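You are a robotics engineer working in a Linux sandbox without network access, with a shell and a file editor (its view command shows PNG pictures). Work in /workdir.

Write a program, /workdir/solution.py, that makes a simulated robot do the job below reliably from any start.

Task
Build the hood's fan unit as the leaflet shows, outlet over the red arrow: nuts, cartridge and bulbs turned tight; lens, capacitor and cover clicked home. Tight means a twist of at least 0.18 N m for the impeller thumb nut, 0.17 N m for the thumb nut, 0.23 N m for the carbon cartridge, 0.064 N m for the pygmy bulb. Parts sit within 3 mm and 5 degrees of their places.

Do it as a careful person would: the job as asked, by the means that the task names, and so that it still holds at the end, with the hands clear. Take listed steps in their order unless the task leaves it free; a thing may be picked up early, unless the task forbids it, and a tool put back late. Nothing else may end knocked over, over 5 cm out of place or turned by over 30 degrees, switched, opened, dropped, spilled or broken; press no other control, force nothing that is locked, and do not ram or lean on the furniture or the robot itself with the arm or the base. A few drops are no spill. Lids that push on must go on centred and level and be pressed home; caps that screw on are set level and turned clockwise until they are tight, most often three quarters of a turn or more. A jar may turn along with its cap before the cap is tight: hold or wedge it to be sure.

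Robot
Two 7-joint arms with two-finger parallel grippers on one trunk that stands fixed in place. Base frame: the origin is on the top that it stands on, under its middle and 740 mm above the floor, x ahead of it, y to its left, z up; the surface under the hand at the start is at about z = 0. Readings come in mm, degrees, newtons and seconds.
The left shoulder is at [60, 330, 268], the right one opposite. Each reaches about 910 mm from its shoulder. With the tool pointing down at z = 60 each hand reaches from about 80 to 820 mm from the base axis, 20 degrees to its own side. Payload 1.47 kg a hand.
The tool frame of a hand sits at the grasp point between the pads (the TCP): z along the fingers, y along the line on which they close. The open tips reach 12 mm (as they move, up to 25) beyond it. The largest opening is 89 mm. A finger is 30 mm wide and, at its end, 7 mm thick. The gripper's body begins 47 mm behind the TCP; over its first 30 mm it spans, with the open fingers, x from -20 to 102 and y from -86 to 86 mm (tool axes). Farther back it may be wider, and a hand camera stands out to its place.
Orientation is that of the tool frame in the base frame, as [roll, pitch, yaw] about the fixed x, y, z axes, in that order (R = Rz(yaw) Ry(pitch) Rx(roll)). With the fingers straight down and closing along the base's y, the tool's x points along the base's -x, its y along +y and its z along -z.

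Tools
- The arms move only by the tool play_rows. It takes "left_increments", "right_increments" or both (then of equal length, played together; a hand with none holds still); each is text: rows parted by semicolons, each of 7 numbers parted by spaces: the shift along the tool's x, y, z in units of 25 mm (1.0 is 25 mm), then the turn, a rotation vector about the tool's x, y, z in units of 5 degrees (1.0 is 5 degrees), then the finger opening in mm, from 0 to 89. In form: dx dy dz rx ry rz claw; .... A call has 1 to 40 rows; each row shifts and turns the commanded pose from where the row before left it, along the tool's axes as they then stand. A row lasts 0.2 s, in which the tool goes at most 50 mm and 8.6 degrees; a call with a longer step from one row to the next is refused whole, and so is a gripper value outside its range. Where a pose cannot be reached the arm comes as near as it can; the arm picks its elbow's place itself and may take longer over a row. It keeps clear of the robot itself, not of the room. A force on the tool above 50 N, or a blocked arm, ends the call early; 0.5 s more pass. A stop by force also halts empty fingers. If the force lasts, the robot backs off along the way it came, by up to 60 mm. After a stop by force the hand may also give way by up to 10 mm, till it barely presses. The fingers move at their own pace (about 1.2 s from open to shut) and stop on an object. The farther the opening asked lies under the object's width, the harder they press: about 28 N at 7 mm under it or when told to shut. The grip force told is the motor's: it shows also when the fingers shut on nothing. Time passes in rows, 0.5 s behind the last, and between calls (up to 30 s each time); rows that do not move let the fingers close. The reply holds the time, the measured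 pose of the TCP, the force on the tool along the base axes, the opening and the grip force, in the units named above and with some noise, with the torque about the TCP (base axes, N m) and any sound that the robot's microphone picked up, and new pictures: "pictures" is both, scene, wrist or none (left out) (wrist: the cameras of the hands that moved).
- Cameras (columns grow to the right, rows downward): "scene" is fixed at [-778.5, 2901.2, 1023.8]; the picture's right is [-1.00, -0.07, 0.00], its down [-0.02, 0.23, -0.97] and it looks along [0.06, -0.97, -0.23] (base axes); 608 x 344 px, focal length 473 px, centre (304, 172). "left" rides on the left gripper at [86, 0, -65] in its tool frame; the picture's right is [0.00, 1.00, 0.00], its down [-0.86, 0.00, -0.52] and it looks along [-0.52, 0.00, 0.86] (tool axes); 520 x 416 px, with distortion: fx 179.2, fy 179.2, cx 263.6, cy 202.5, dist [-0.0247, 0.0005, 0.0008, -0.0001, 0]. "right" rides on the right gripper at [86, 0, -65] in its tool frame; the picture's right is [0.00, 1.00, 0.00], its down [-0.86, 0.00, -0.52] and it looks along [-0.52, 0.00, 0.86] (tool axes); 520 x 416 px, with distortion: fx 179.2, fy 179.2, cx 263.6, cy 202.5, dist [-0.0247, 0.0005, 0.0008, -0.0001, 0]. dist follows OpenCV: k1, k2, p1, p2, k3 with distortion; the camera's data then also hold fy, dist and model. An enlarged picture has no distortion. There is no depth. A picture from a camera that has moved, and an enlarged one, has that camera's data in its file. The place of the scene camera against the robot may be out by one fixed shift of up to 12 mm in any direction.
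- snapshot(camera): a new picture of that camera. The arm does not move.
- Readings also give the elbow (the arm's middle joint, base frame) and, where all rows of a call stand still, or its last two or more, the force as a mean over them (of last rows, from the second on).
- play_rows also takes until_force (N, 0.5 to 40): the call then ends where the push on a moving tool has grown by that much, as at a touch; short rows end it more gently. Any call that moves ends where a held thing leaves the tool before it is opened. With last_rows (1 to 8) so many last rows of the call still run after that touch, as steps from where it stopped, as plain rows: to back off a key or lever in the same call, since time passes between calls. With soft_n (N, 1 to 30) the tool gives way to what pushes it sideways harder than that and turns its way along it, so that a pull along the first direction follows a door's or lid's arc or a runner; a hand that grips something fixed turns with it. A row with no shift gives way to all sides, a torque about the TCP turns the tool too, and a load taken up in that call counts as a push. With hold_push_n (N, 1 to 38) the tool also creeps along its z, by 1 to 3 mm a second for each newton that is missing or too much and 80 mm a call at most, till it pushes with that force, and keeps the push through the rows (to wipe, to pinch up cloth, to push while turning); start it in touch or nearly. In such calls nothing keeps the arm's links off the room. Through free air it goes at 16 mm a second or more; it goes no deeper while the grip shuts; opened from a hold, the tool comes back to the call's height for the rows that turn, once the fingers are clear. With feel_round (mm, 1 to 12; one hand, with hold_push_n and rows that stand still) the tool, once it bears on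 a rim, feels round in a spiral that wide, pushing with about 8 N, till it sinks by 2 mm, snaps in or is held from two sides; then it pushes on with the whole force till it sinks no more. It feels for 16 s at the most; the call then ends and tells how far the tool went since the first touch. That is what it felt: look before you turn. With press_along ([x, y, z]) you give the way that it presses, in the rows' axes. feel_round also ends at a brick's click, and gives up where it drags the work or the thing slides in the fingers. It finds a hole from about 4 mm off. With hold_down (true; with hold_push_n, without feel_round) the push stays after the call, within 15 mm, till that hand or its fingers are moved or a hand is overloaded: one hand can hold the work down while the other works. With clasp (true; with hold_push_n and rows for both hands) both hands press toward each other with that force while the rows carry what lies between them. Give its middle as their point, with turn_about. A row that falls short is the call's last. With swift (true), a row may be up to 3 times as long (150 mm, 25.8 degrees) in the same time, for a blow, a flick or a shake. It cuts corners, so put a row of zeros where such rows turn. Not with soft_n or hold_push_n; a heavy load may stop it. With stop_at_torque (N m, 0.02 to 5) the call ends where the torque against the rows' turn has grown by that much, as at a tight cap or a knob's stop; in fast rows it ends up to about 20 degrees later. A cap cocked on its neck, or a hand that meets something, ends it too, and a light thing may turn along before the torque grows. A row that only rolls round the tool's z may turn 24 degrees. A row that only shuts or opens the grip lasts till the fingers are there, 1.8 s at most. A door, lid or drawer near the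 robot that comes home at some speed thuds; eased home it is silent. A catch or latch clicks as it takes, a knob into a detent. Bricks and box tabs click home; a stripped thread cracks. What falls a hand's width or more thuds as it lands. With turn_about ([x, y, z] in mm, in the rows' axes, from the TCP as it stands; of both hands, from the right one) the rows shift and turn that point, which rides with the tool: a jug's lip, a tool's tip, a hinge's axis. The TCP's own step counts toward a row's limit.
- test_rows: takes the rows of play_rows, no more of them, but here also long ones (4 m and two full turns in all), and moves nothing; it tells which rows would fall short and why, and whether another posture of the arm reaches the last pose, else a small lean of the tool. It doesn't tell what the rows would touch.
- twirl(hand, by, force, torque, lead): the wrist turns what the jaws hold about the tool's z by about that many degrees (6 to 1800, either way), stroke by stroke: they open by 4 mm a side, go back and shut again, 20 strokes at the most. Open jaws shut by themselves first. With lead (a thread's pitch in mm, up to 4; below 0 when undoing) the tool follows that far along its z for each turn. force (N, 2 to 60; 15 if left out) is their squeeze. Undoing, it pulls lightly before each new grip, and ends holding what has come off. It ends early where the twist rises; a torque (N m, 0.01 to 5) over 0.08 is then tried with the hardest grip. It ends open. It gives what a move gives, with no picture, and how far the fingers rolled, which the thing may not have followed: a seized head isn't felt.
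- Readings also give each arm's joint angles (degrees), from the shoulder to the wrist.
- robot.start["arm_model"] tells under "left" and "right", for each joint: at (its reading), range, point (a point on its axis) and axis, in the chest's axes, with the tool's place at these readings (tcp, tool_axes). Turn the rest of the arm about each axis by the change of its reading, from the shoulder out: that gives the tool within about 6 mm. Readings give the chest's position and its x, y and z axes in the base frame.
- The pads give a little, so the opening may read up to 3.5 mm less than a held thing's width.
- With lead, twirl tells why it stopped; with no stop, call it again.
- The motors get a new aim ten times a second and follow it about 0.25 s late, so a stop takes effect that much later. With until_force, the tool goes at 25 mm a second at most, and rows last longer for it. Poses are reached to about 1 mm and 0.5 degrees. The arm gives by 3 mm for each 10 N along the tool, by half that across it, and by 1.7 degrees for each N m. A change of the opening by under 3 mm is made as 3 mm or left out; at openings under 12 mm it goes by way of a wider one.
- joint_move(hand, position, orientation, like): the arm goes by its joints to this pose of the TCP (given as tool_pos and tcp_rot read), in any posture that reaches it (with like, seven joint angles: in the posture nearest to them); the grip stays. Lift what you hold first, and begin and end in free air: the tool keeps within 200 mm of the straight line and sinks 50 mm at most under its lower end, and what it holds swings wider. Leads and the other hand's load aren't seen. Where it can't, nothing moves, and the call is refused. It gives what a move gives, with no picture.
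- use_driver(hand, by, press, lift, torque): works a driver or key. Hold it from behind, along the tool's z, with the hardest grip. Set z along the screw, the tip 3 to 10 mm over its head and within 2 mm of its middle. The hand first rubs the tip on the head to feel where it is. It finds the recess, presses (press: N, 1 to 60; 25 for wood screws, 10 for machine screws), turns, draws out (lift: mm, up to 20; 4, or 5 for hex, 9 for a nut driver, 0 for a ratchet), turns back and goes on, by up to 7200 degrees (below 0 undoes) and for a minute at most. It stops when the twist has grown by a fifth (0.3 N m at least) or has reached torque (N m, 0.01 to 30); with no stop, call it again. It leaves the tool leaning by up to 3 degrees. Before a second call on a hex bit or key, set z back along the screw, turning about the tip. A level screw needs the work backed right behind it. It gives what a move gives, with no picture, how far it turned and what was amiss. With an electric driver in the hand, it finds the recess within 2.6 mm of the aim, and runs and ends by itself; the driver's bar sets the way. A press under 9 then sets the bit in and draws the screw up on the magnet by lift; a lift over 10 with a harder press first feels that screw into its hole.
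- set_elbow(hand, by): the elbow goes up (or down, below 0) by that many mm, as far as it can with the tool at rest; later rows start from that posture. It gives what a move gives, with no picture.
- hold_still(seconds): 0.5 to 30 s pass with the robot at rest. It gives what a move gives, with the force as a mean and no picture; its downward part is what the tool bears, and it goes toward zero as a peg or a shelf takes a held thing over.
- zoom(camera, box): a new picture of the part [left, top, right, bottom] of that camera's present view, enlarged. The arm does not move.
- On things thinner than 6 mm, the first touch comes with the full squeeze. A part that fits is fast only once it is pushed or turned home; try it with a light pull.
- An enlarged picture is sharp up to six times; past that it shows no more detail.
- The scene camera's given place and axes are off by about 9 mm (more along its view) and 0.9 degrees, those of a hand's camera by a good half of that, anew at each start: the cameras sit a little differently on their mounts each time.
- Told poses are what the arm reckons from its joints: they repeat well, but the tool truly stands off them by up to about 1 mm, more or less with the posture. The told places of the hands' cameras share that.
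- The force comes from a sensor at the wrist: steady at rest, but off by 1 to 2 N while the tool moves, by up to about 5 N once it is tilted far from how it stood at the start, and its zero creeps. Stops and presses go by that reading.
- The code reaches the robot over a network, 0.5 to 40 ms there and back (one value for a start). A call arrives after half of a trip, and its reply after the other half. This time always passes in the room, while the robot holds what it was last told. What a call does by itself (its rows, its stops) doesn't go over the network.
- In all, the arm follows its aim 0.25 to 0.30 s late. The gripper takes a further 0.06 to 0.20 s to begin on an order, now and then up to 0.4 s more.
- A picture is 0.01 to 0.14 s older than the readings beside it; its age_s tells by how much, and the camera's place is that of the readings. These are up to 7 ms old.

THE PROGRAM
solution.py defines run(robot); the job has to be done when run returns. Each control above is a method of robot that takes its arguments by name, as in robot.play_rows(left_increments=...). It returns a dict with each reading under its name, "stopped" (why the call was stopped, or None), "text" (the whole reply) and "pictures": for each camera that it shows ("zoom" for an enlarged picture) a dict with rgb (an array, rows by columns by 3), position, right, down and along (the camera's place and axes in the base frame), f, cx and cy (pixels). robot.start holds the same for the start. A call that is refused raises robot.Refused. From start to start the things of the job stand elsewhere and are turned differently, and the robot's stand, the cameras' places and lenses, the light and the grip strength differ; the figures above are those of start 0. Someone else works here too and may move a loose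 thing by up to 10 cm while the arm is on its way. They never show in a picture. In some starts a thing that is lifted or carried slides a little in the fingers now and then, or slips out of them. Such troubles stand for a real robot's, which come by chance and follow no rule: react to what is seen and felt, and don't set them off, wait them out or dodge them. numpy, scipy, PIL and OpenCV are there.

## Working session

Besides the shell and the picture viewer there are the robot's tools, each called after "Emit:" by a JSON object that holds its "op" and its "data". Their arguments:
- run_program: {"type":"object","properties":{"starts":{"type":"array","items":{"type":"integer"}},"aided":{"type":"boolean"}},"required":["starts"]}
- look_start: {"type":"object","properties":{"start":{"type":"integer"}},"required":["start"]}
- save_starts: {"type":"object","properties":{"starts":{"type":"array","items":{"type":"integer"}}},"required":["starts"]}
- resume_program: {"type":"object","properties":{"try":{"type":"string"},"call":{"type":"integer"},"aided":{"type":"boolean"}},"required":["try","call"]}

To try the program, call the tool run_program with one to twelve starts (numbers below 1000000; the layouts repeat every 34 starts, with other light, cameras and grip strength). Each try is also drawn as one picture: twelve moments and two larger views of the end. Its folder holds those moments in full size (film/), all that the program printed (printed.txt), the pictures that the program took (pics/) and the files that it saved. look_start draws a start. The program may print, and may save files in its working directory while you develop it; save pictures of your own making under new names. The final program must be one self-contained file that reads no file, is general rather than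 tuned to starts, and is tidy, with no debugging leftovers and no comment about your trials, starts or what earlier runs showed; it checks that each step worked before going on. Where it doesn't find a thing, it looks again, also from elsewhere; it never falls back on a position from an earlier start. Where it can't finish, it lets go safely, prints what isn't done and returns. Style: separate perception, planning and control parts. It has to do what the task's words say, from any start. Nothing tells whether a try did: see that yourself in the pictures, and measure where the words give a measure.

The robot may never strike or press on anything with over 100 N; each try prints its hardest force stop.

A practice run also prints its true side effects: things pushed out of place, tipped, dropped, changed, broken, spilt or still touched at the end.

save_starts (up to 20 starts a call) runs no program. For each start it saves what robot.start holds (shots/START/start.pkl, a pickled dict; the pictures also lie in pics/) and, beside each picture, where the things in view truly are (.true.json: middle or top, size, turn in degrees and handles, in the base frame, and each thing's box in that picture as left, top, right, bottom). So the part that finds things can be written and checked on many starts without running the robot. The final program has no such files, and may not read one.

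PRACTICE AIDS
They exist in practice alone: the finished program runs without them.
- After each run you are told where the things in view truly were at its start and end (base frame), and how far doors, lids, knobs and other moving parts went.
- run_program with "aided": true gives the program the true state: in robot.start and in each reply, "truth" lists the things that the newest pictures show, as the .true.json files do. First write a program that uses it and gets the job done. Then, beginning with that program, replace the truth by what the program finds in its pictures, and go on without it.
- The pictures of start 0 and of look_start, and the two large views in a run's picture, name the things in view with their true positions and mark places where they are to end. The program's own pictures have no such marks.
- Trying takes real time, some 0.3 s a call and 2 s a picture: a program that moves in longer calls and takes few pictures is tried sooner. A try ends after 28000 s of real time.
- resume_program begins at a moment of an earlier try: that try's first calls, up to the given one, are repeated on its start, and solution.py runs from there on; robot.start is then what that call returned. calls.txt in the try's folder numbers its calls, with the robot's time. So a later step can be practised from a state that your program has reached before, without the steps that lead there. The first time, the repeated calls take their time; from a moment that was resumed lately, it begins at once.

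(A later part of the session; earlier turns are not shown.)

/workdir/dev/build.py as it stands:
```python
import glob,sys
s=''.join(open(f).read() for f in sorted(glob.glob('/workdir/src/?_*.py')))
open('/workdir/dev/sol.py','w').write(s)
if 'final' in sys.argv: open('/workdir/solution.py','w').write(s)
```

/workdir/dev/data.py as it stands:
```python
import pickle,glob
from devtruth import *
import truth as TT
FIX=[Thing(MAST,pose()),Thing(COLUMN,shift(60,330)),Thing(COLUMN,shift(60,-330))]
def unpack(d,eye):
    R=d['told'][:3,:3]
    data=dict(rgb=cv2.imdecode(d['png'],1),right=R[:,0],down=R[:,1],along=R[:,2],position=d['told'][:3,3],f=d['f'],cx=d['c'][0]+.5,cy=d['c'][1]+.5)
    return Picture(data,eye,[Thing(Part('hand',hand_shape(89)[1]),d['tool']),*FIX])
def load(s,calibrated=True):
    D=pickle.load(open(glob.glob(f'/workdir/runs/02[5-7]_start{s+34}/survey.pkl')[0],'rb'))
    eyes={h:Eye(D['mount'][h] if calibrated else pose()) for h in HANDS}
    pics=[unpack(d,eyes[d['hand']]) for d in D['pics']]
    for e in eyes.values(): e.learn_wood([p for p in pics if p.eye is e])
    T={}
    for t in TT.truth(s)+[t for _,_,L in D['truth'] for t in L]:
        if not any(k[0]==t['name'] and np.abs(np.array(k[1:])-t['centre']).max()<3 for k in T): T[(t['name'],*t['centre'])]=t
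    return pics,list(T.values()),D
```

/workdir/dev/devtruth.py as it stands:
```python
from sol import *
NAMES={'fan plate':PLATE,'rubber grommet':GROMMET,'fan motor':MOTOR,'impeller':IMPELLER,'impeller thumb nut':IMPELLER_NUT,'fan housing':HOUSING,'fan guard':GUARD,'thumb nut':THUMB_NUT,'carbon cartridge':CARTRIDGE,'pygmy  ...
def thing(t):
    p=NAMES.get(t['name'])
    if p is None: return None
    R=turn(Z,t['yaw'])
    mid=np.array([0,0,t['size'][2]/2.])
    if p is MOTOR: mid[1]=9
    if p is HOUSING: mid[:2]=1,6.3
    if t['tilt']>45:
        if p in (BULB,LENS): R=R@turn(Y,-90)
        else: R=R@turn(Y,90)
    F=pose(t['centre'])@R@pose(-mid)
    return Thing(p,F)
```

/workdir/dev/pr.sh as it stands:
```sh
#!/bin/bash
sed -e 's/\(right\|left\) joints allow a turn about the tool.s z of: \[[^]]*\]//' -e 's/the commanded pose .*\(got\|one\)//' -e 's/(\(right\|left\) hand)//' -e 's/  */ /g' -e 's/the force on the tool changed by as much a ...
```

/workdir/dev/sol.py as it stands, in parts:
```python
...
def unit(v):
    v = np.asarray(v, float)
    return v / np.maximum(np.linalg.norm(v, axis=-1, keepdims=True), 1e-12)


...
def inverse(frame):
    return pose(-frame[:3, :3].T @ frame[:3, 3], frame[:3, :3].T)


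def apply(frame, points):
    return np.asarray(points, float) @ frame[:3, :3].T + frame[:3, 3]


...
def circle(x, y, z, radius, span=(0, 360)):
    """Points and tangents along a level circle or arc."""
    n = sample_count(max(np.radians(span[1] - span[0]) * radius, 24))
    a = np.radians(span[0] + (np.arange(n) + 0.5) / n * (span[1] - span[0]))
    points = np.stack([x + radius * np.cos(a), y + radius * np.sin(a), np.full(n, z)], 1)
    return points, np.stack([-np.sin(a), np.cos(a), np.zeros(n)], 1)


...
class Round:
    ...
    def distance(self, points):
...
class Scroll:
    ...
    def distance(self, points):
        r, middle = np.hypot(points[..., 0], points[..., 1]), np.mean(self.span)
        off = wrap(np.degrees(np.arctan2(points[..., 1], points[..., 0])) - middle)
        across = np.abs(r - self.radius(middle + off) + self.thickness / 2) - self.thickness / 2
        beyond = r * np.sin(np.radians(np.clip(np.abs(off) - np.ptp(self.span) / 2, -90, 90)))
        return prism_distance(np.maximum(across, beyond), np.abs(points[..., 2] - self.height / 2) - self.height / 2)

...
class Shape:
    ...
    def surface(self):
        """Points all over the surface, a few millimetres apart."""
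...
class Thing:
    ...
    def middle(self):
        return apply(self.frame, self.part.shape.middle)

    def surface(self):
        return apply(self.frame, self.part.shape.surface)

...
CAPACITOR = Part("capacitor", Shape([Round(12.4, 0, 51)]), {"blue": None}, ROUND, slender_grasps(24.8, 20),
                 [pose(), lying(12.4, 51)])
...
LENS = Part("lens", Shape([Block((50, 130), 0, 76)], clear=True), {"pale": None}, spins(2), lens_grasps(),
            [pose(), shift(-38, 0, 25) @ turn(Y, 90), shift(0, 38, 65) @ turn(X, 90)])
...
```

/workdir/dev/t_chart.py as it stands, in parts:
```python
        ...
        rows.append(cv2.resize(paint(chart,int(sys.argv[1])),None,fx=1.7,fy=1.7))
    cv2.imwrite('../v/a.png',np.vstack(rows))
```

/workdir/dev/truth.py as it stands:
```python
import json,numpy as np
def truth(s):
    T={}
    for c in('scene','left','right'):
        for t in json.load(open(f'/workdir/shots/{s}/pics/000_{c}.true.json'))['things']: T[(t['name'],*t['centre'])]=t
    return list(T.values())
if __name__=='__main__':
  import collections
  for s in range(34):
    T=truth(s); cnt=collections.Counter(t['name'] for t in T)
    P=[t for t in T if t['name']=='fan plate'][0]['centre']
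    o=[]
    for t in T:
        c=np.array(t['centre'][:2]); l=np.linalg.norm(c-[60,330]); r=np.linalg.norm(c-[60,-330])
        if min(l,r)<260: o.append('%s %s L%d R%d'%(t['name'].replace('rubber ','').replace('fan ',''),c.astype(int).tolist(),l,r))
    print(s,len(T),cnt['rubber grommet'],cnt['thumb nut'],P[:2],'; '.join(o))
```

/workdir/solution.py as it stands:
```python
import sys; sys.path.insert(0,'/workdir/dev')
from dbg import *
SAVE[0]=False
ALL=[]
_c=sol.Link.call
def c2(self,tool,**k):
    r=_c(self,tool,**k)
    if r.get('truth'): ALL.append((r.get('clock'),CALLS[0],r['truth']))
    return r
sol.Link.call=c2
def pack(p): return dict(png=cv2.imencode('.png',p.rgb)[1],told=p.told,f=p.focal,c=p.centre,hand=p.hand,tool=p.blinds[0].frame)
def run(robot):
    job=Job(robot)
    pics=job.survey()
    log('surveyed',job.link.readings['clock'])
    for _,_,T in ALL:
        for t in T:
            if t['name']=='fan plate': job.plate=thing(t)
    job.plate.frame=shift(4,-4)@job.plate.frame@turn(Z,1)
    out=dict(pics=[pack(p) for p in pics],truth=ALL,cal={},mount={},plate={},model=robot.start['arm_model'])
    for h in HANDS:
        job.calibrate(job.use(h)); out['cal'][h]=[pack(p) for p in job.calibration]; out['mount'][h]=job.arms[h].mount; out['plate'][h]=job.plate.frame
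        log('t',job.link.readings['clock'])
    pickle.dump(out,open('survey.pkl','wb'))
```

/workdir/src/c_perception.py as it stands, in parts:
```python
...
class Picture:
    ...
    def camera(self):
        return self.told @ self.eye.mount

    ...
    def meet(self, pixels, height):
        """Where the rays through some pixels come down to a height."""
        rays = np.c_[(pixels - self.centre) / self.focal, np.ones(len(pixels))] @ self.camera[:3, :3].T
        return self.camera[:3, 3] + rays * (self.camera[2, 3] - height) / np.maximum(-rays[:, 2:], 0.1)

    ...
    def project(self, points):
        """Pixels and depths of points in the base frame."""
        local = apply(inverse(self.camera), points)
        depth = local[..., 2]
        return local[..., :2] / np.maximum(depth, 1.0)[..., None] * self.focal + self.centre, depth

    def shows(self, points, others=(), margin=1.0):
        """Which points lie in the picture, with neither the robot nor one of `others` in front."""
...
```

```bash
cd /workdir/dev; cat >> ../src/c_perception.py <<'E'


def end_hues(picture, thing, others):
    """How far from the wood's toward blue the hue is on the thing's top and on its bottom, with the areas seen."""
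    shape, hues, found = thing.part.shape, picture.hues(), []
    eye = apply(inverse(thing.frame), picture.camera[:3, 3])
    face = 0.8 * shape.high[:2] * np.stack(np.meshgrid(*[np.linspace(-1, 1, 9)] * 2), -1).reshape(-1, 2)
    face = face[shape.distance(np.c_[face, np.full(len(face), shape.middle[2])]) < -2.3]
    for z, far in ((shape.high[2], 0.0), (0.0, shape.high[2])):
        points = np.c_[face, np.full(len(face), z)]
        rays = unit(points - eye)
        if shape.clear:
            passing = points + rays * (far - z) / rays[:, 2:]
            points = points[(np.abs(passing[:, :2]) > shape.high[:2] + 3).any(1)]
        else:
            points = points[rays[:, 2] * (far - z) > 0]
        points = apply(thing.frame, points)
        behind = picture.meet(picture.project(points)[0], 0.0) if shape.clear else points
        pixels, depth = picture.project(points[picture.shows(behind, others, 4.0)])
        blueness = picture.eye.wood.sum() - hues[(*np.round(pixels[:, ::-1].T).astype(int),)][:, :2].sum(1)
        sharpness = abs(rays[:, 2].mean()) * shape.high[0] * picture.focal / depth.mean() if len(pixels) else 0.0
        found.append((np.median(blueness) if len(pixels) else 0.0, np.clip(sharpness / 3 - 1, 0, 3) * len(pixels) / len(face)))
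    return found


def uprightness(pictures, thing, others):
    """Evidence that a lens or a capacitor has its top where it is thought to be; below zero for the other way round.

    The lens tints the table more where it is seen through its closed top; the capacitor's top isn't blue.
    """
    total = 0.0
    for picture in pictures:
        (top, top_area), (bottom, bottom_area) = end_hues(picture, thing, others)
        if thing.part.shape.clear:
            total += np.clip((top - bottom) / 0.05, -1, 1) * min(top_area, bottom_area)
        else:
            total += np.clip((0.6 - top) / 0.3, -1, 1) * top_area + np.clip((bottom - 0.6) / 0.3, -1, 1) * bottom_area
    return total
E
python build.py; cat > t_a.py <<'E'
from data import *
np.set_printoptions(precision=2,suppress=True,linewidth=200)
R=pickle.load(open('/tmp/det0.pkl','rb'))+pickle.load(open('/tmp/det17.pkl','rb'))
for s in range(34):
    pics,T,D=load(s); true=[t for t in map(thing,T) if t]
    out=''
    for t in true:
        if t.part in (LENS,CAPACITOR):
            ps=[p for p in pics if p.shows(t.surface()[::10]).any()]; o=[x for x in true if x is not t]
            E=[end_hues(p,t,o) for p in ps]
            out+=' %s %.1f '%(t.part.name[:3],uprightness(ps,t,o))+' '.join('[%.2f/%.1f %.2f/%.1f]'%(*e[0],*e[1]) for e in E if e[0][1]+e[1][1]>0.1)
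    print(s,out[:230])
E
OMP_NUM_THREADS=1 python t_a.py
```

```text
0  len 1.6 [0.54/2.6 0.34/3.0] [0.50/1.8 0.31/0.0] [0.33/1.1 0.49/2.3] cap 0.5 [0.00/0.0 0.94/0.5]
1  len 3.9 [0.52/2.9 0.31/3.0] [0.50/1.1 0.29/1.1] cap 1.6 [0.00/0.0 1.22/1.6]
2  len 3.7 [0.49/3.0 0.33/1.8] [0.49/2.0 0.33/3.0] cap 1.9 [0.11/1.3 0.00/0.0] [0.04/0.6 0.00/0.0]
3  len 0.8 [0.15/0.3 0.42/1.7] [0.51/2.2 0.38/1.0] cap 1.4 [0.00/0.0 0.83/0.6] [0.00/0.0 1.12/0.9]
4  len 2.9 [0.50/3.0 0.32/2.9] [0.45/1.4 0.40/0.0] cap 1.0 [0.51/0.6 0.00/0.0] [0.00/0.0 1.01/0.9]
5  len 1.6 [0.54/0.5 0.37/2.0] [0.50/0.7 0.17/0.3] [0.50/0.8 0.25/2.4] cap 0.5 [0.00/0.0 0.60/0.3] [0.00/0.0 1.12/0.5]
6  len -2.0 [0.46/0.7 0.23/0.0] [0.39/3.0 0.42/3.0] cap 0.6 [0.00/0.0 0.81/0.9]
7  len -0.2 [0.43/2.4 0.43/3.0] [0.42/0.7 0.30/0.0] cap 1.5 [0.00/0.0 0.97/1.5]
8  len 2.4 [0.51/1.9 0.26/1.5] [0.48/1.4 0.10/0.9] cap 0.9 [0.04/0.5 0.00/0.0] [0.35/0.5 0.00/0.0]
9  len 2.0 [0.49/3.0 0.31/2.0] [0.11/0.0 0.41/1.5] cap 0.9 [0.00/0.0 0.88/0.6] [0.00/0.0 0.77/0.6]
10  len -0.8 [0.00/0.0 0.42/1.7] [0.27/1.0 0.42/0.9] [0.44/3.0 0.42/0.3] cap 0.2 [0.00/0.0 0.85/0.2] [0.00/0.0 0.68/0.3]
11  len 1.3 [0.39/0.0 0.48/0.5] [0.51/1.2 0.37/2.7] [0.54/0.1 0.38/0.6] cap 1.9 [0.00/0.0 1.08/1.1] [0.00/0.0 0.95/0.8]
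12  len 0.0 [0.00/0.0 0.43/0.2] [0.49/1.1 0.00/0.0] [0.00/0.0 0.35/0.1] cap 1.7 [0.47/0.2 0.00/0.0] [0.00/0.0 0.95/1.6]
13  len -1.4 [0.41/1.8 0.45/3.0] [0.41/0.5 0.00/0.0] [0.42/0.9 0.43/0.0] [0.42/0.2 0.00/0.0] [0.00/0.0 0.37/0.7] cap 0.4 [0.00/0.0 0.90/0.4]
14  len -0.6 [0.00/0.0 0.35/1.1] [0.49/2.0 0.09/0.5] [0.45/0.7 0.00/0.0] [0.29/1.1 0.45/2.4] cap 0.9 [0.00/0.0 0.01/0.4] [0.03/1.7 0.00/0.0] [0.84/0.4 0.00/0.0]
15  len 2.0 [0.48/1.2 0.00/0.0] [0.48/2.2 0.23/2.0] cap 1.5 [0.00/0.0 1.17/1.7] [0.00/0.0 0.47/0.5]
16  len 2.8 [0.51/2.3 0.32/2.8] [0.50/1.2 0.31/0.5] [0.50/1.0 0.00/0.0] cap 1.2 [0.57/0.2 0.00/0.0] [0.22/1.2 0.00/0.0]
17  len -1.6 [0.38/2.3 0.41/3.0] [0.38/0.5 0.00/0.0] [0.46/0.4 0.00/0.0] cap 2.0 [0.00/0.0 1.05/1.6] [0.00/0.0 0.78/0.7]
18  len 3.0 [0.55/3.0 0.36/3.0] [0.51/1.4 0.23/0.0] cap 1.3 [0.09/0.2 0.00/0.0] [0.06/1.1 0.00/0.0]
19  len 1.9 [0.00/0.0 0.34/1.2] [0.51/3.0 0.31/1.9] [0.25/0.0 0.42/1.3] [0.44/0.6 0.00/0.0] cap 2.3 [-0.01/1.7 0.00/0.0] [-0.02/0.6 0.00/0.0]
20  len 1.4 [0.00/0.0 0.34/1.9] [0.52/2.9 0.32/1.4] [0.00/0.0 0.35/0.2] [0.07/0.0 0.45/1.3] [0.00/0.0 0.46/0.2] [0.43/2.3 0.00/0.0] cap 0.4 [0.35/0.4 0.00/0.0]
21  len -4.8 [0.37/1.8 0.43/1.5] [0.36/2.4 0.42/3.0] [0.32/0.9 0.48/2.0] cap 1.3 [0.00/0.0 0.62/0.8] [0.08/1.3 0.00/0.0]
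22  len 1.4 [0.46/0.8 0.00/0.0] [0.10/0.1 0.43/1.5] [0.48/3.0 0.34/1.5] cap 0.7 [0.00/0.0 0.97/0.2] [0.00/0.0 0.91/0.4] [0.00/0.0 0.76/0.3]
23  len 4.1 [0.54/1.8 0.37/2.7] [0.51/0.3 0.00/0.0] [0.54/2.4 0.29/2.3] cap 1.8 [0.00/0.0 1.17/1.0] [-0.03/0.8 0.00/0.0]
24  len -3.1 [0.29/0.4 0.45/0.7] [0.30/1.4 0.45/2.3] [0.12/1.3 0.45/2.4] cap 1.0 [0.42/0.4 0.00/0.0] [0.03/0.5 0.00/0.0] [0.02/0.2 0.00/0.0]
25  len 2.0 [0.04/0.1 0.41/0.2] [0.47/1.1 0.00/0.0] [0.48/1.1 0.33/0.6] [0.50/1.4 0.34/3.0] cap 1.0 [0.04/0.8 0.00/0.0] [0.00/0.0 0.65/0.9]
26  len -1.6 [0.00/0.0 0.40/1.7] [0.31/1.6 0.51/2.7] [0.54/1.3 0.00/0.0] cap 1.6 [0.00/0.0 0.78/0.3] [-0.02/1.5 0.00/0.0]
27  len 1.1 [0.47/2.9 0.00/0.0] [0.07/0.4 0.44/1.9] [0.00/0.0 0.39/1.4] [0.53/2.9 0.39/1.5] cap 0.7 [1.13/0.4 0.00/0.0] [0.00/0.0 0.80/1.7]
28  len 1.9 [0.46/3.0 0.42/2.7] [0.00/0.0 0.43/0.6] [0.00/0.0 0.33/1.5] cap 0.5 [0.00/0.0 0.80/0.2] [0.00/0.0 0.73/0.7] [0.00/0.0 0.67/0.2]
29  len 0.0 [0.00/0.0 0.42/0.2] [0.44/3.0 0.00/0.0] cap 1.7 [0.00/0.0 0.90/1.7]
30  len 1.9 [0.51/1.8 0.28/1.3] [0.49/0.9 0.09/0.3] [0.55/0.3 0.35/3.0] cap 1.9 [0.10/1.6 0.00/0.0] [0.01/0.3 0.00/0.0]
31  len 0.0 [0.52/0.0 0.31/2.4] [0.00/0.0 0.48/0.2] [0.43/3.0 0.00/0.0] cap 0.1 [0.55/0.5 0.00/0.0]
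32  len 3.0 [0.53/3.0 0.34/3.0] [0.47/0.4 0.11/0.0] cap -0.1 [0.00/0.0 0.74/0.1] [0.00/0.0 0.49/0.2]
33  len -3.8 [0.37/1.4 0.45/0.7] [0.36/2.0 0.43/3.0] [0.27/1.0 0.44/2.9] cap 2.0 [0.09/0.2 0.00/0.0] [0.06/0.8 0.00/0.0] [0.10/1.0 0.00/0.0]
```

```bash
cd /workdir/dev; cat > t_a.py <<'E'
from data import *
np.set_printoptions(precision=2,suppress=True,linewidth=200)
rows=[];ims=[]
for s in range(34):
    pics,T,D=load(s); true=[t for t in map(thing,T) if t]
    for t in true:
        if t.part is LENS:
            ps=[p for p in pics if p.shows(t.surface()[::10]).mean()>0.8]; o=[x for x in true if x is not t]
            for p in ps:
                e=end_hues(p,t,o); eye=apply(inverse(t.frame),p.camera[:3,3]); eye-=[0,0,38]
                if min(e[0][1],e[1][1])>0.3:
                    u,v=p.project(t.middle)[0].astype(int); im=p.rgb[...,::-1].copy()
                    cv2.circle(im,tuple(p.project(apply(t.frame,[0,0,76]))[0].astype(int)),2,(0,0,255),-1)
                    im=cv2.copyMakeBorder(im,110,110,110,110,0)[v:v+220,u:u+220]
                    cv2.putText(im,'%d %.2f %.2f'%(s,e[0][0],e[1][0]),(3,14),0,.5,(0,255,0))
                    rows.append((round(t.frame[2,2]),round(float(unit(eye)[2]),2),s,round(e[0][0],2),round(e[1][0],2),im))
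rows.sort(key=lambda r:r[:3])
for r in rows: print(*r[:5],end=' | ')
I=[r[5] for r in rows]; I=I[::2][:24]; I+=[I[0]*0]*(-len(I)%6)
cv2.imwrite('../v/a.png',(255*(np.vstack([np.hstack(I[i:i+6]) for i in range(0,len(I),6)])/255)**.8).astype(np.uint8))
E
OMP_NUM_THREADS=1 python t_a.py
```

```text
0 -0.61 2 0.49 0.33 | 0 -0.59 25 0.5 0.34 | 0 -0.57 0 0.54 0.34 | 0 -0.53 1 0.52 0.31 | 0 -0.51 18 0.55 0.36 | 0 -0.46 32 0.53 0.34 | 0 -0.45 16 0.51 0.32 | 0 -0.44 4 0.5 0.32 | 0 -0.36 9 0.49 0.31 | 0 -0.35 19 0.51 0.31 | 0 -0.34 2 0.49 0.33 | 0 -0.33 20 0.52 0.32 | 0 -0.32 27 0.53 0.39 | 0 -0.28 22 0.48 0.34 | 0 -0.27 3 0.51 0.38 | 0 -0.23 25 0.48 0.33 | 0 -0.22 14 0.49 0.09 | 0 0.22 27 0.07 0.44 | 0 0.24 33 0.27 0.44 | 0 0.27 21 0.32 0.48 | 0 0.28 0 0.33 0.49 | 0 0.28 14 0.29 0.45 | 0 0.32 26 0.31 0.51 | 0 0.36 33 0.36 0.43 | 0 0.39 13 0.41 0.45 | 0 0.39 21 0.36 0.42 | 0 0.4 7 0.43 0.43 | 0 0.41 6 0.39 0.42 | 0 0.42 17 0.38 0.41 | 0 0.49 28 0.46 0.42 | 1 0.81 5 0.54 0.37 | 1 0.83 5 0.5 0.25 | 1 0.84 23 0.54 0.37 | 1 0.87 15 0.48 0.23 | 1 0.87 23 0.54 0.29 | 1 0.88 8 0.51 0.26 | 1 0.91 8 0.48 0.1 | 1 0.91 30 0.51 0.28 | 1 0.94 5 0.5 0.17 | 1 0.96 30 0.49 0.09 | 
```

View /workdir/v/a.png

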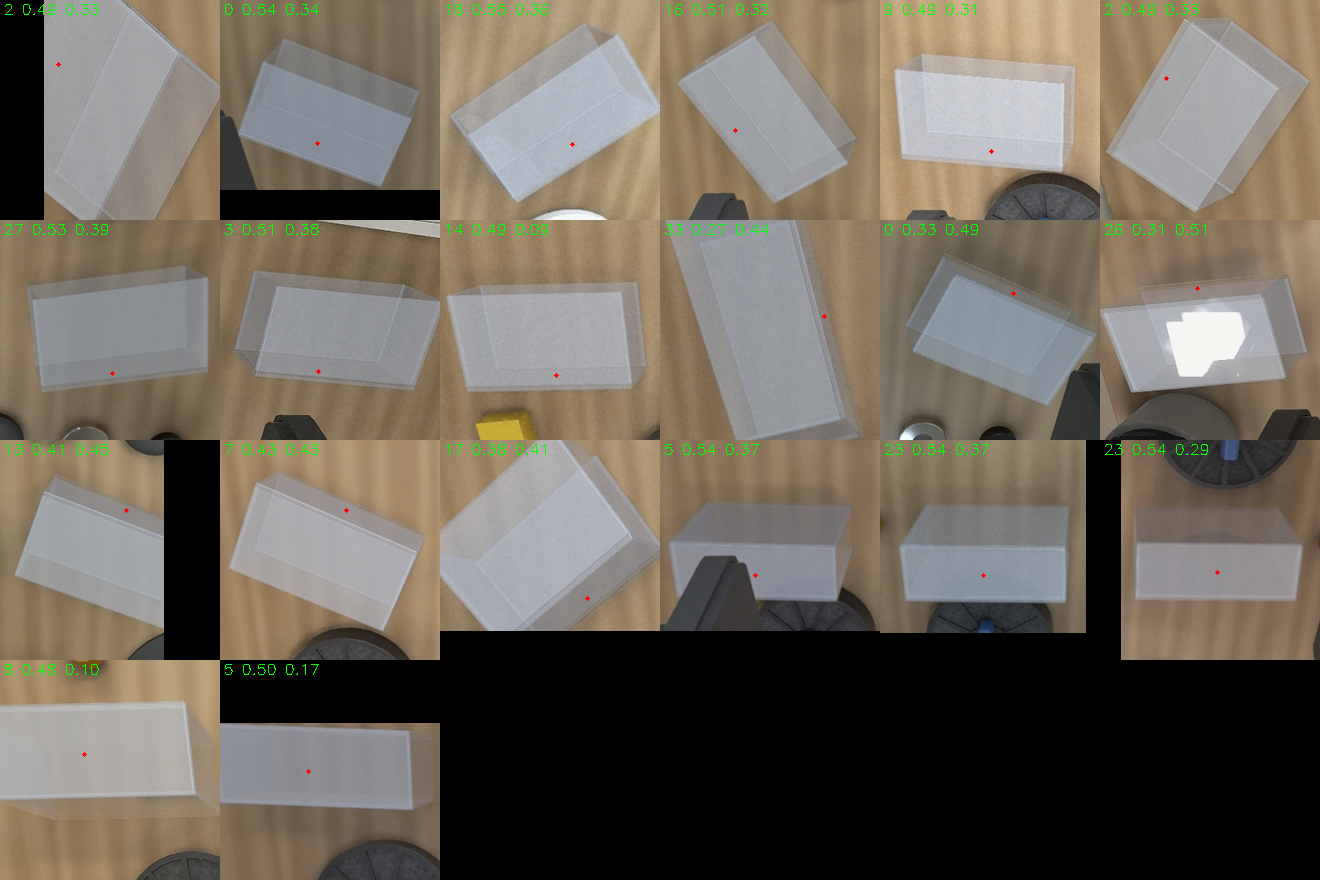

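```bash
cd /workdir; cat runs/020_start16/solution.py; dev/pr.sh 020_start16 200 | grep -A28 -m1 "== thumb nut 1\|thumb nut" | head -60; cat dev/t_plan.py
```

```text
import sys,time; sys.path.insert(0,'/workdir/dev')
from dbg import *
def tq(arm,n=4):
    r=arm.play([np.zeros(6)]*n); return r
def screw(job,arm,th,seat,tool):
    goal=job.plate.frame@seat.frame; g=seat.part.grasps[0]
    sw=[s for s in job.planner.sweeps(seat.part,goal,job.room(th))]; log([(s.hand,s.first,s.last,s.cost) for s in sw])
    sw=[s for s in sw if s.hand==arm.hand][0]
    def h():
        p=arm.look_at(th.surface(),12); f=sol.fit_edges([p],[th],th.frame,[.3,.3,3,0,0,0],(3,2,1.5,*FINE),job.things(th)); th.frame=f.motion@th.frame; log('height',th.frame[:3,3]-goal[:3,3],f.support); return th.frame[2,3]-goal[2,3]
    z=h(); total=0
    if arm.aim[2,2]>-0.99:
        arm.set_grip(g.opening); arm.go(shift(z=60)@arm.aim); job.glide(arm,shift(z=z+40)@sw.tool@turn(Z,sw.first)); arm.go(shift(z=z)@sw.tool@turn(Z,sw.first),step=10); arm.set_grip(g.width-9)
    for i in range(30):
        a0=sw.roll(arm.aim); a=sw.last-a0
        if a>5:
            r=arm.roll(a,stop_at_torque=0.06,rate=23.5 if seat.part is not BULB else 8); total+=sw.roll(arm.tool)-a0; show(arm,'roll %d'%total,r)
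            if seat.part is CARTRIDGE: th.frame=th.frame@turn(Z,a0-sw.roll(arm.tool))
            if r['stopped']: break
        arm.set_grip(g.width+9); z=h()
        back=sw.first-sw.last if seat.part is not CARTRIDGE else -180
        arm.roll(back); arm.go(shift(z=z)@sw.tool@turn(Z,sw.last+back),still=0)
        arm.set_grip(g.width-9)
    save(job,arm,th)
    for i in range(14):
        r=arm.play([np.r_[0,0,0,0,0,0.6]]+[np.zeros(6)]*4); show(arm,'fine',r)
        if arm.reading('ft_torque')[2]>1.6*seat.twist: break
    for i in range(3): show(arm,'still',job.link.call('hold_still',seconds=1))
    arm.set_grip(g.width+9); h()
    for i in range(3): show(arm,'free',job.link.call('hold_still',seconds=1))
def run(robot):
    job,arm,th,hold,tool=restore(robot,17,172); CALLS[0]=186; job.link.readings=robot.start
    arm.aim=arm.tool; arm.grip=38
    arm.go(shift(z=60)@arm.aim,step=20); job.loose.remove(th); job.mounted[STEPS[5]]=STEPS[5].frame
    for seat in STEPS[6:]:
        save(job)
        arm,th,hold,tool=job.bring(seat); save(job,arm,th,hold,tool)
        if seat.twist: screw(job,arm,th,seat,tool)
        else:
            if seat.clicks:
                for f in (8,12,18,25,32):
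                    r=arm.move(shift(z=tool[2,3]-12-arm.tool[2,3])@arm.aim,step=2,until_force=f,still=0); show(arm,'click %d %.1f'%(f,arm.tool[2,3]-tool[2,3]),r)
                    if 'click' in r['text']: break
                job.in_hand(arm,th,inverse(tool)@job.plate.frame@seat.frame)
            arm.set_grip(hold.grasp.opening)
        arm.go(shift(z=60)@arm.aim,step=20)
        job.relook(arm,th,1.5,FINE)
        job.loose.remove(th); job.mounted[seat]=seat.frame
    save(job)
[232] == thumb nut 1 left 0 0.0 0.0 True t 499.7
[238] relook thumb nut [-0.1 0.42 -0. ] [ 0. -0. -0.] 0.96 108
[240] down None [0.4 0.38 0.51]
[241] gripped 24.2 26.8 [-0.4 0.4 -0.4]
[242] relook thumb nut [-0.07 0.3 -0. ] [0. 0. 0.] 0.97 70
[243] lifted 24.2 [-0.5 0.1 -0.9] [-0.01 -0.08 -0.02]
[245] posture [ 50.2 -14.1 -16.6 142.6 -5. 50.9 -142.7] [ 31.01 -13.48 2.21 142.65 1.06 50.74 -147.5 ]
[246] in hand [-0.35 0.05 0.3 ] [-0.06 -0.48 0. ] 1.0 70
[247] plate [0.05 0.07 0.38] [-0. -0. 0.07] 0.89 1533
[248] aligned [-0.08 -0.54 18.07] [-0.04 -0.08 -0.07] [-0.6 0.2 -0.7]
[249] pushed 4 stopped in row 7 : FORCE; [ 0.42 -0.04 6.07] [-0.3 0.2 0.2] [-0.05 -0.09 -0.01]
[250] pushed 8 stopped in row 3 : FORCE; [ 0.42 -0.04 6.07] [-0.3 0.5 0.4] [-0.06 -0.05 -0.01]
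[251] in hand [-0.1 0.27 -0.02] [-0.56 0.8 -0. ] 0.97 70
[251] part above seat [0.13 0.51 6.09]
[251] [('right', np.int64(-150), np.int64(150), np.float64(1.9375004932972815)), ('left', np.int64(-150), np.int64(150), np.float64(1.9404819683978316))]
[252] height [0.14 0.59 6.06] 0.97
[254] height [0.08 0.56 6.17] 0.99
[258] roll 299 t 534.0 [371.5 124.2 141.2] yaw -177.5 F [ 3.7 0.6 -0.6] T [-0.01, -0.05, 0.0] w 24.6 27.4 j7 -140.5 
[260] height [0.04 0.48 5.05] 0.98
[264] roll 358 t 542.6 [371.8 124.2 140.7] yaw 64.1 F [ 0.8 0.7 -0.3] T [0.01, 0.01, -0.03] w 24.6 27.2 j7 95.7 stopped in row 5 : the torque grew by the amount asked; 
[265] fine t 544.2 [371.9 124.2 140.7] yaw 60.9 F [ 0.1 0.3 -0.3] T [-0.04, 0.0, 0.0] w 24.6 27.4 j7 92.6 
[266] fine t 545.8 [371.9 124.2 140.7] yaw 58.0 F [-0.3 0.3 -0.2] T [-0.05, -0.04, -0.01] w 24.6 27.9 j7 89.7 
[267] fine t 547.4 [371.9 124.2 140.7] yaw 55.2 F [-0.7 -0.1 -0.5] T [0.01, -0.08, 0.01] w 24.6 27.2 j7 86.9 
[268] fine t 548.9 [371.9 124.2 140.7] yaw 52.1 F [-0.6 0.4 -0.5] T [-0.06, -0.07, 0.0] w 24.6 27.6 j7 83.8 
[269] fine t 550.5 [371.9 124.2 140.7] yaw 48.9 F [-0.4 0.2 -0.4] T [-0.03, -0.05, -0.01] w 24.6 27.4 j7 80.7 
[270] fine t 552.1 [371.9 124.2 140.7] yaw 46.1 F [-0.4 0.5 -0.5] T [-0.06, -0.03, 0.01] w 24.6 27.1 j7 77.9 
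[271] fine t 553.7 [371.9 124.2 140.7] yaw 42.9 F [-0.1 0.4 -0.1] T [-0.04, -0.01, 0.01] w 24.6 27.4 j7 74.7 
[272] fine t 555.2 [371.9 124.2 140.6] yaw 40.2 F [-0.6 0.2 -0.1] T [-0.02, -0.08, 0.0] w 24.6 27.2 j7 72.1 
[273] fine t 556.8 [371.9 124.2 140.6] yaw 37.0 F [-0.2 0.4 -0.3] T [-0.07, -0.01, 0.0] w 24.6 27.3 j7 68.9 
import time,pickle,sys
from devtruth import *
from truth import truth
np.set_printoptions(precision=1,suppress=True,linewidth=180)
for s in map(int,sys.argv[1:]):
    st=pickle.load(open(f'../shots/{s}/start.pkl','rb'))
    P=Planner({h:Kinematics(st['arm_model'][h],pose(st['chest position'])) for h in HANDS})
    things=[t for t in map(thing,truth(s)) if t]
    plate=[t for t in things if t.part is PLATE][0]
    loose=[t for t in things if t is not plate]; done=[]
    print('start',s,plate.frame[:2,3],heading(plate.frame[:2,0]))
    for seat in STEPS:
        c=[t for t in loose if t.part is seat.part]
        goal=plate.frame@seat.frame
        if c:
            th=c[0]; loose.remove(th); t0=time.time(); out=[]
            room=Room(np.concatenate([t.surface() for t in [plate,*loose,*done,*P.fixtures]]))
            g=np.stack(np.meshgrid(np.arange(150,480,20),np.arange(-600,700,20)),-1).reshape(-1,2).astype(float)
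            d=cKDTree(room.points[:,:2]).query(g)[0]; spots=[]
            for lo,hi in((-600,-200),(-200,0),(0,200),(200,600)):
                m=(g[:,1]>=lo)&(g[:,1]<hi); i=np.argmax(np.where(m,np.minimum(d,130)-0.05*np.abs(g[:,0]-380),-99)); spots.append(g[i])
            for k in range(4):
                r=P.transfer(th,goal,seat.entry+15,room,spots)
                if not r: out.append('NONE at %s'%th.middle); break
                a,b,fin=r; out.append('%s g%d %.1f %.1f'%(a.hand[0],seat.part.grasps.index(a.grasp),a.cost,b.cost)+('' if fin else ' via %s'%b.frame[:3,3]))
                if fin: break
                th=Thing(seat.part,b.frame)
            print('  ',seat.name,' | '.join(out),'%.1fs'%(time.time()-t0))
        done.append(Thing(seat.part,goal))
```

```bash
cd /workdir; dev/pr.sh 017_start16 150 | grep -E "gripped|==" | head -20; dev/pr.sh 020_start16 150 | grep -E "gripped|==|click|pushed" | head -60; dev/pr.sh 023_start16 220 | grep -E "click|snap" | head
```

```text
[152] == impeller nut right 0 0.0 2.6 True t 210.5
[162] gripped 25.7 22.6 [ 0.1 -0.1 0.7]
[187] == housing left 0 0.0 3.9 True t 433.8
[197] gripped 3.9 26.5 [-1. 0.3 0.1]
[207] pushed 4 stopped in row 6 : FORCE; [0.58 0.18 0.32] [-0.9 0.5 -2.1] [ 0.05 -0.2 0. ]
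[211] == guard left 10 0.0 0.3 True t 473.0
[220] gripped 23.8 27.2 [-0.4 -0.3 -0.2]
[228] pushed 4 stopped in row 11 : FORCE; [-0.15 0.46 0.1 ] [-0.4 1. 1.4] [-0.19 -0.27 0.05]
[232] == thumb nut 1 left 0 0.0 0.0 True t 499.7
[241] gripped 24.2 26.8 [-0.4 0.4 -0.4]
[249] pushed 4 stopped in row 7 : FORCE; [ 0.42 -0.04 6.07] [-0.3 0.2 0.2] [-0.05 -0.09 -0.01]
[250] pushed 8 stopped in row 3 : FORCE; [ 0.42 -0.04 6.07] [-0.3 0.5 0.4] [-0.06 -0.05 -0.01]
[288] == thumb nut 2 right 1 1.2 0.0 True t 576.5
[298] gripped 25.0 22.7 [0.8 0.3 0.4]
[308] pushed 4 stopped in row 7 : FORCE; [-0.53 -0.11 5.81] [ 1.1 -0.1 0.5] [0.03 0.18 0.03]
[309] pushed 8 stopped in row 3 : FORCE; [-0.53 -0.01 5.81] [1.2 0.2 0.7] [-0.06 0.18 0.02]
[378] == cartridge right 0 0.0 0.0 True t 724.6
[387] gripped 12.1 23.9 [ 0.2 -0.6 1.9]
[395] pushed 4 stopped in row 10 : FORCE; [-0.25 -0. 3.55] [ 1.5 0.3 -2.5] [0.04 0.16 0.02]
[396] pushed 8 stopped in row 3 : FORCE; [-0.25 -0. 3.55] [ 1.3 -0.2 -2.4] [0.05 0.19 0.03]
[418] == bulb 1 left 6 1.0 1.4 True t 776.1
[428] gripped 26.1 27.2 [ 0.7 -1.2 0.1]
[437] pushed 4 stopped in row 5 : FORCE; [ 0.53 -0.25 18.05] [-1.2 5.5 -0.5] [-0.35 -0.33 -0.69]
[438] pushed 8 stopped in row 8 : FORCE; [ 0.73 -0.05 6.75] [ 0.1 5. -0.8] [-0.35 -0.35 -0.68]
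[577] click 6 -9.9 t 964.3 [247.3 80.1 51. ] yaw 179.6 F [ 1.5 -0.2 0.6] T [0.01, 0.29, 0.02] w 0.0 22.1 j7 -82.2 stopped in row 6 : FORCE; 
[578] click 10 -9.8 t 965.8 [247.5 80. 51.1] yaw 179.6 F [ 1.6 -0.5 0.7] T [0.0, 0.26, 0.02] w 0.0 22.9 j7 -82.2 stopped in row 3 : FORCE; 
[579] click 14 -9.9 t 967.0 [247.5 80.2 51. ] yaw 179.6 F [ 0.2 -4.7 9.9] T [-0.1, 0.34, 0.05] w 0.0 21.9 j7 -82.2 
[580] click 20 -10.0 t 968.1 [247.5 80.2 50.9] yaw 179.6 F [-1.6 -9. 20.2] T [-0.24, 0.44, 0.05] w 0.0 21.7 j7 -82.3 
[581] click 26 -10.0 t 969.3 [247.6 80.3 50.9] yaw 179.7 F [ -2.9 -13.8 30.2] T [-0.29, 0.58, 0.09] w 0.0 21.8 j7 -82.5 
[582] click 32 -10.1 t 970.5 [247.6 80.2 50.8] yaw 179.7 F [ -4.4 -18.8 40.7] T [-0.48, 0.7, 0.13] w 0.0 22.1 j7 -82.4 
[626] click 6 -1.7 t 1047.8 [239.7 -53.8 57.6] yaw 46.1 F [-0.4 5.8 1.8] T [-0.27, -0.08, -0.53] w 24.6 22.8 j7 155.5 stopped in row 3 : FORCE; 
[627] click 10 -3.1 t 1049.3 [240.5 -53.5 56.2] yaw 45.8 F [ 1.4 6.5 -2. ] T [-0.35, 0.1, -0.53] w 24.6 23.3 j7 155.3 heard: snap stopped in row 5 : FORCE; 
[628] click 14 -3.2 t 1050.8 [240.4 -53.5 56.1] yaw 45.6 F [0.2 6.2 0.1] T [-0.33, -0.05, -0.52] w 24.6 22.7 j7 155.4 stopped in row 5 : FORCE; 
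[629] click 20 -3.4 t 1052.4 [240.5 -53.6 55.9] yaw 45.9 F [0.1 5.9 0.3] T [-0.28, -0.22, -0.54] w 24.6 22.5 j7 155.4 stopped in row 6 : FORCE; 
```

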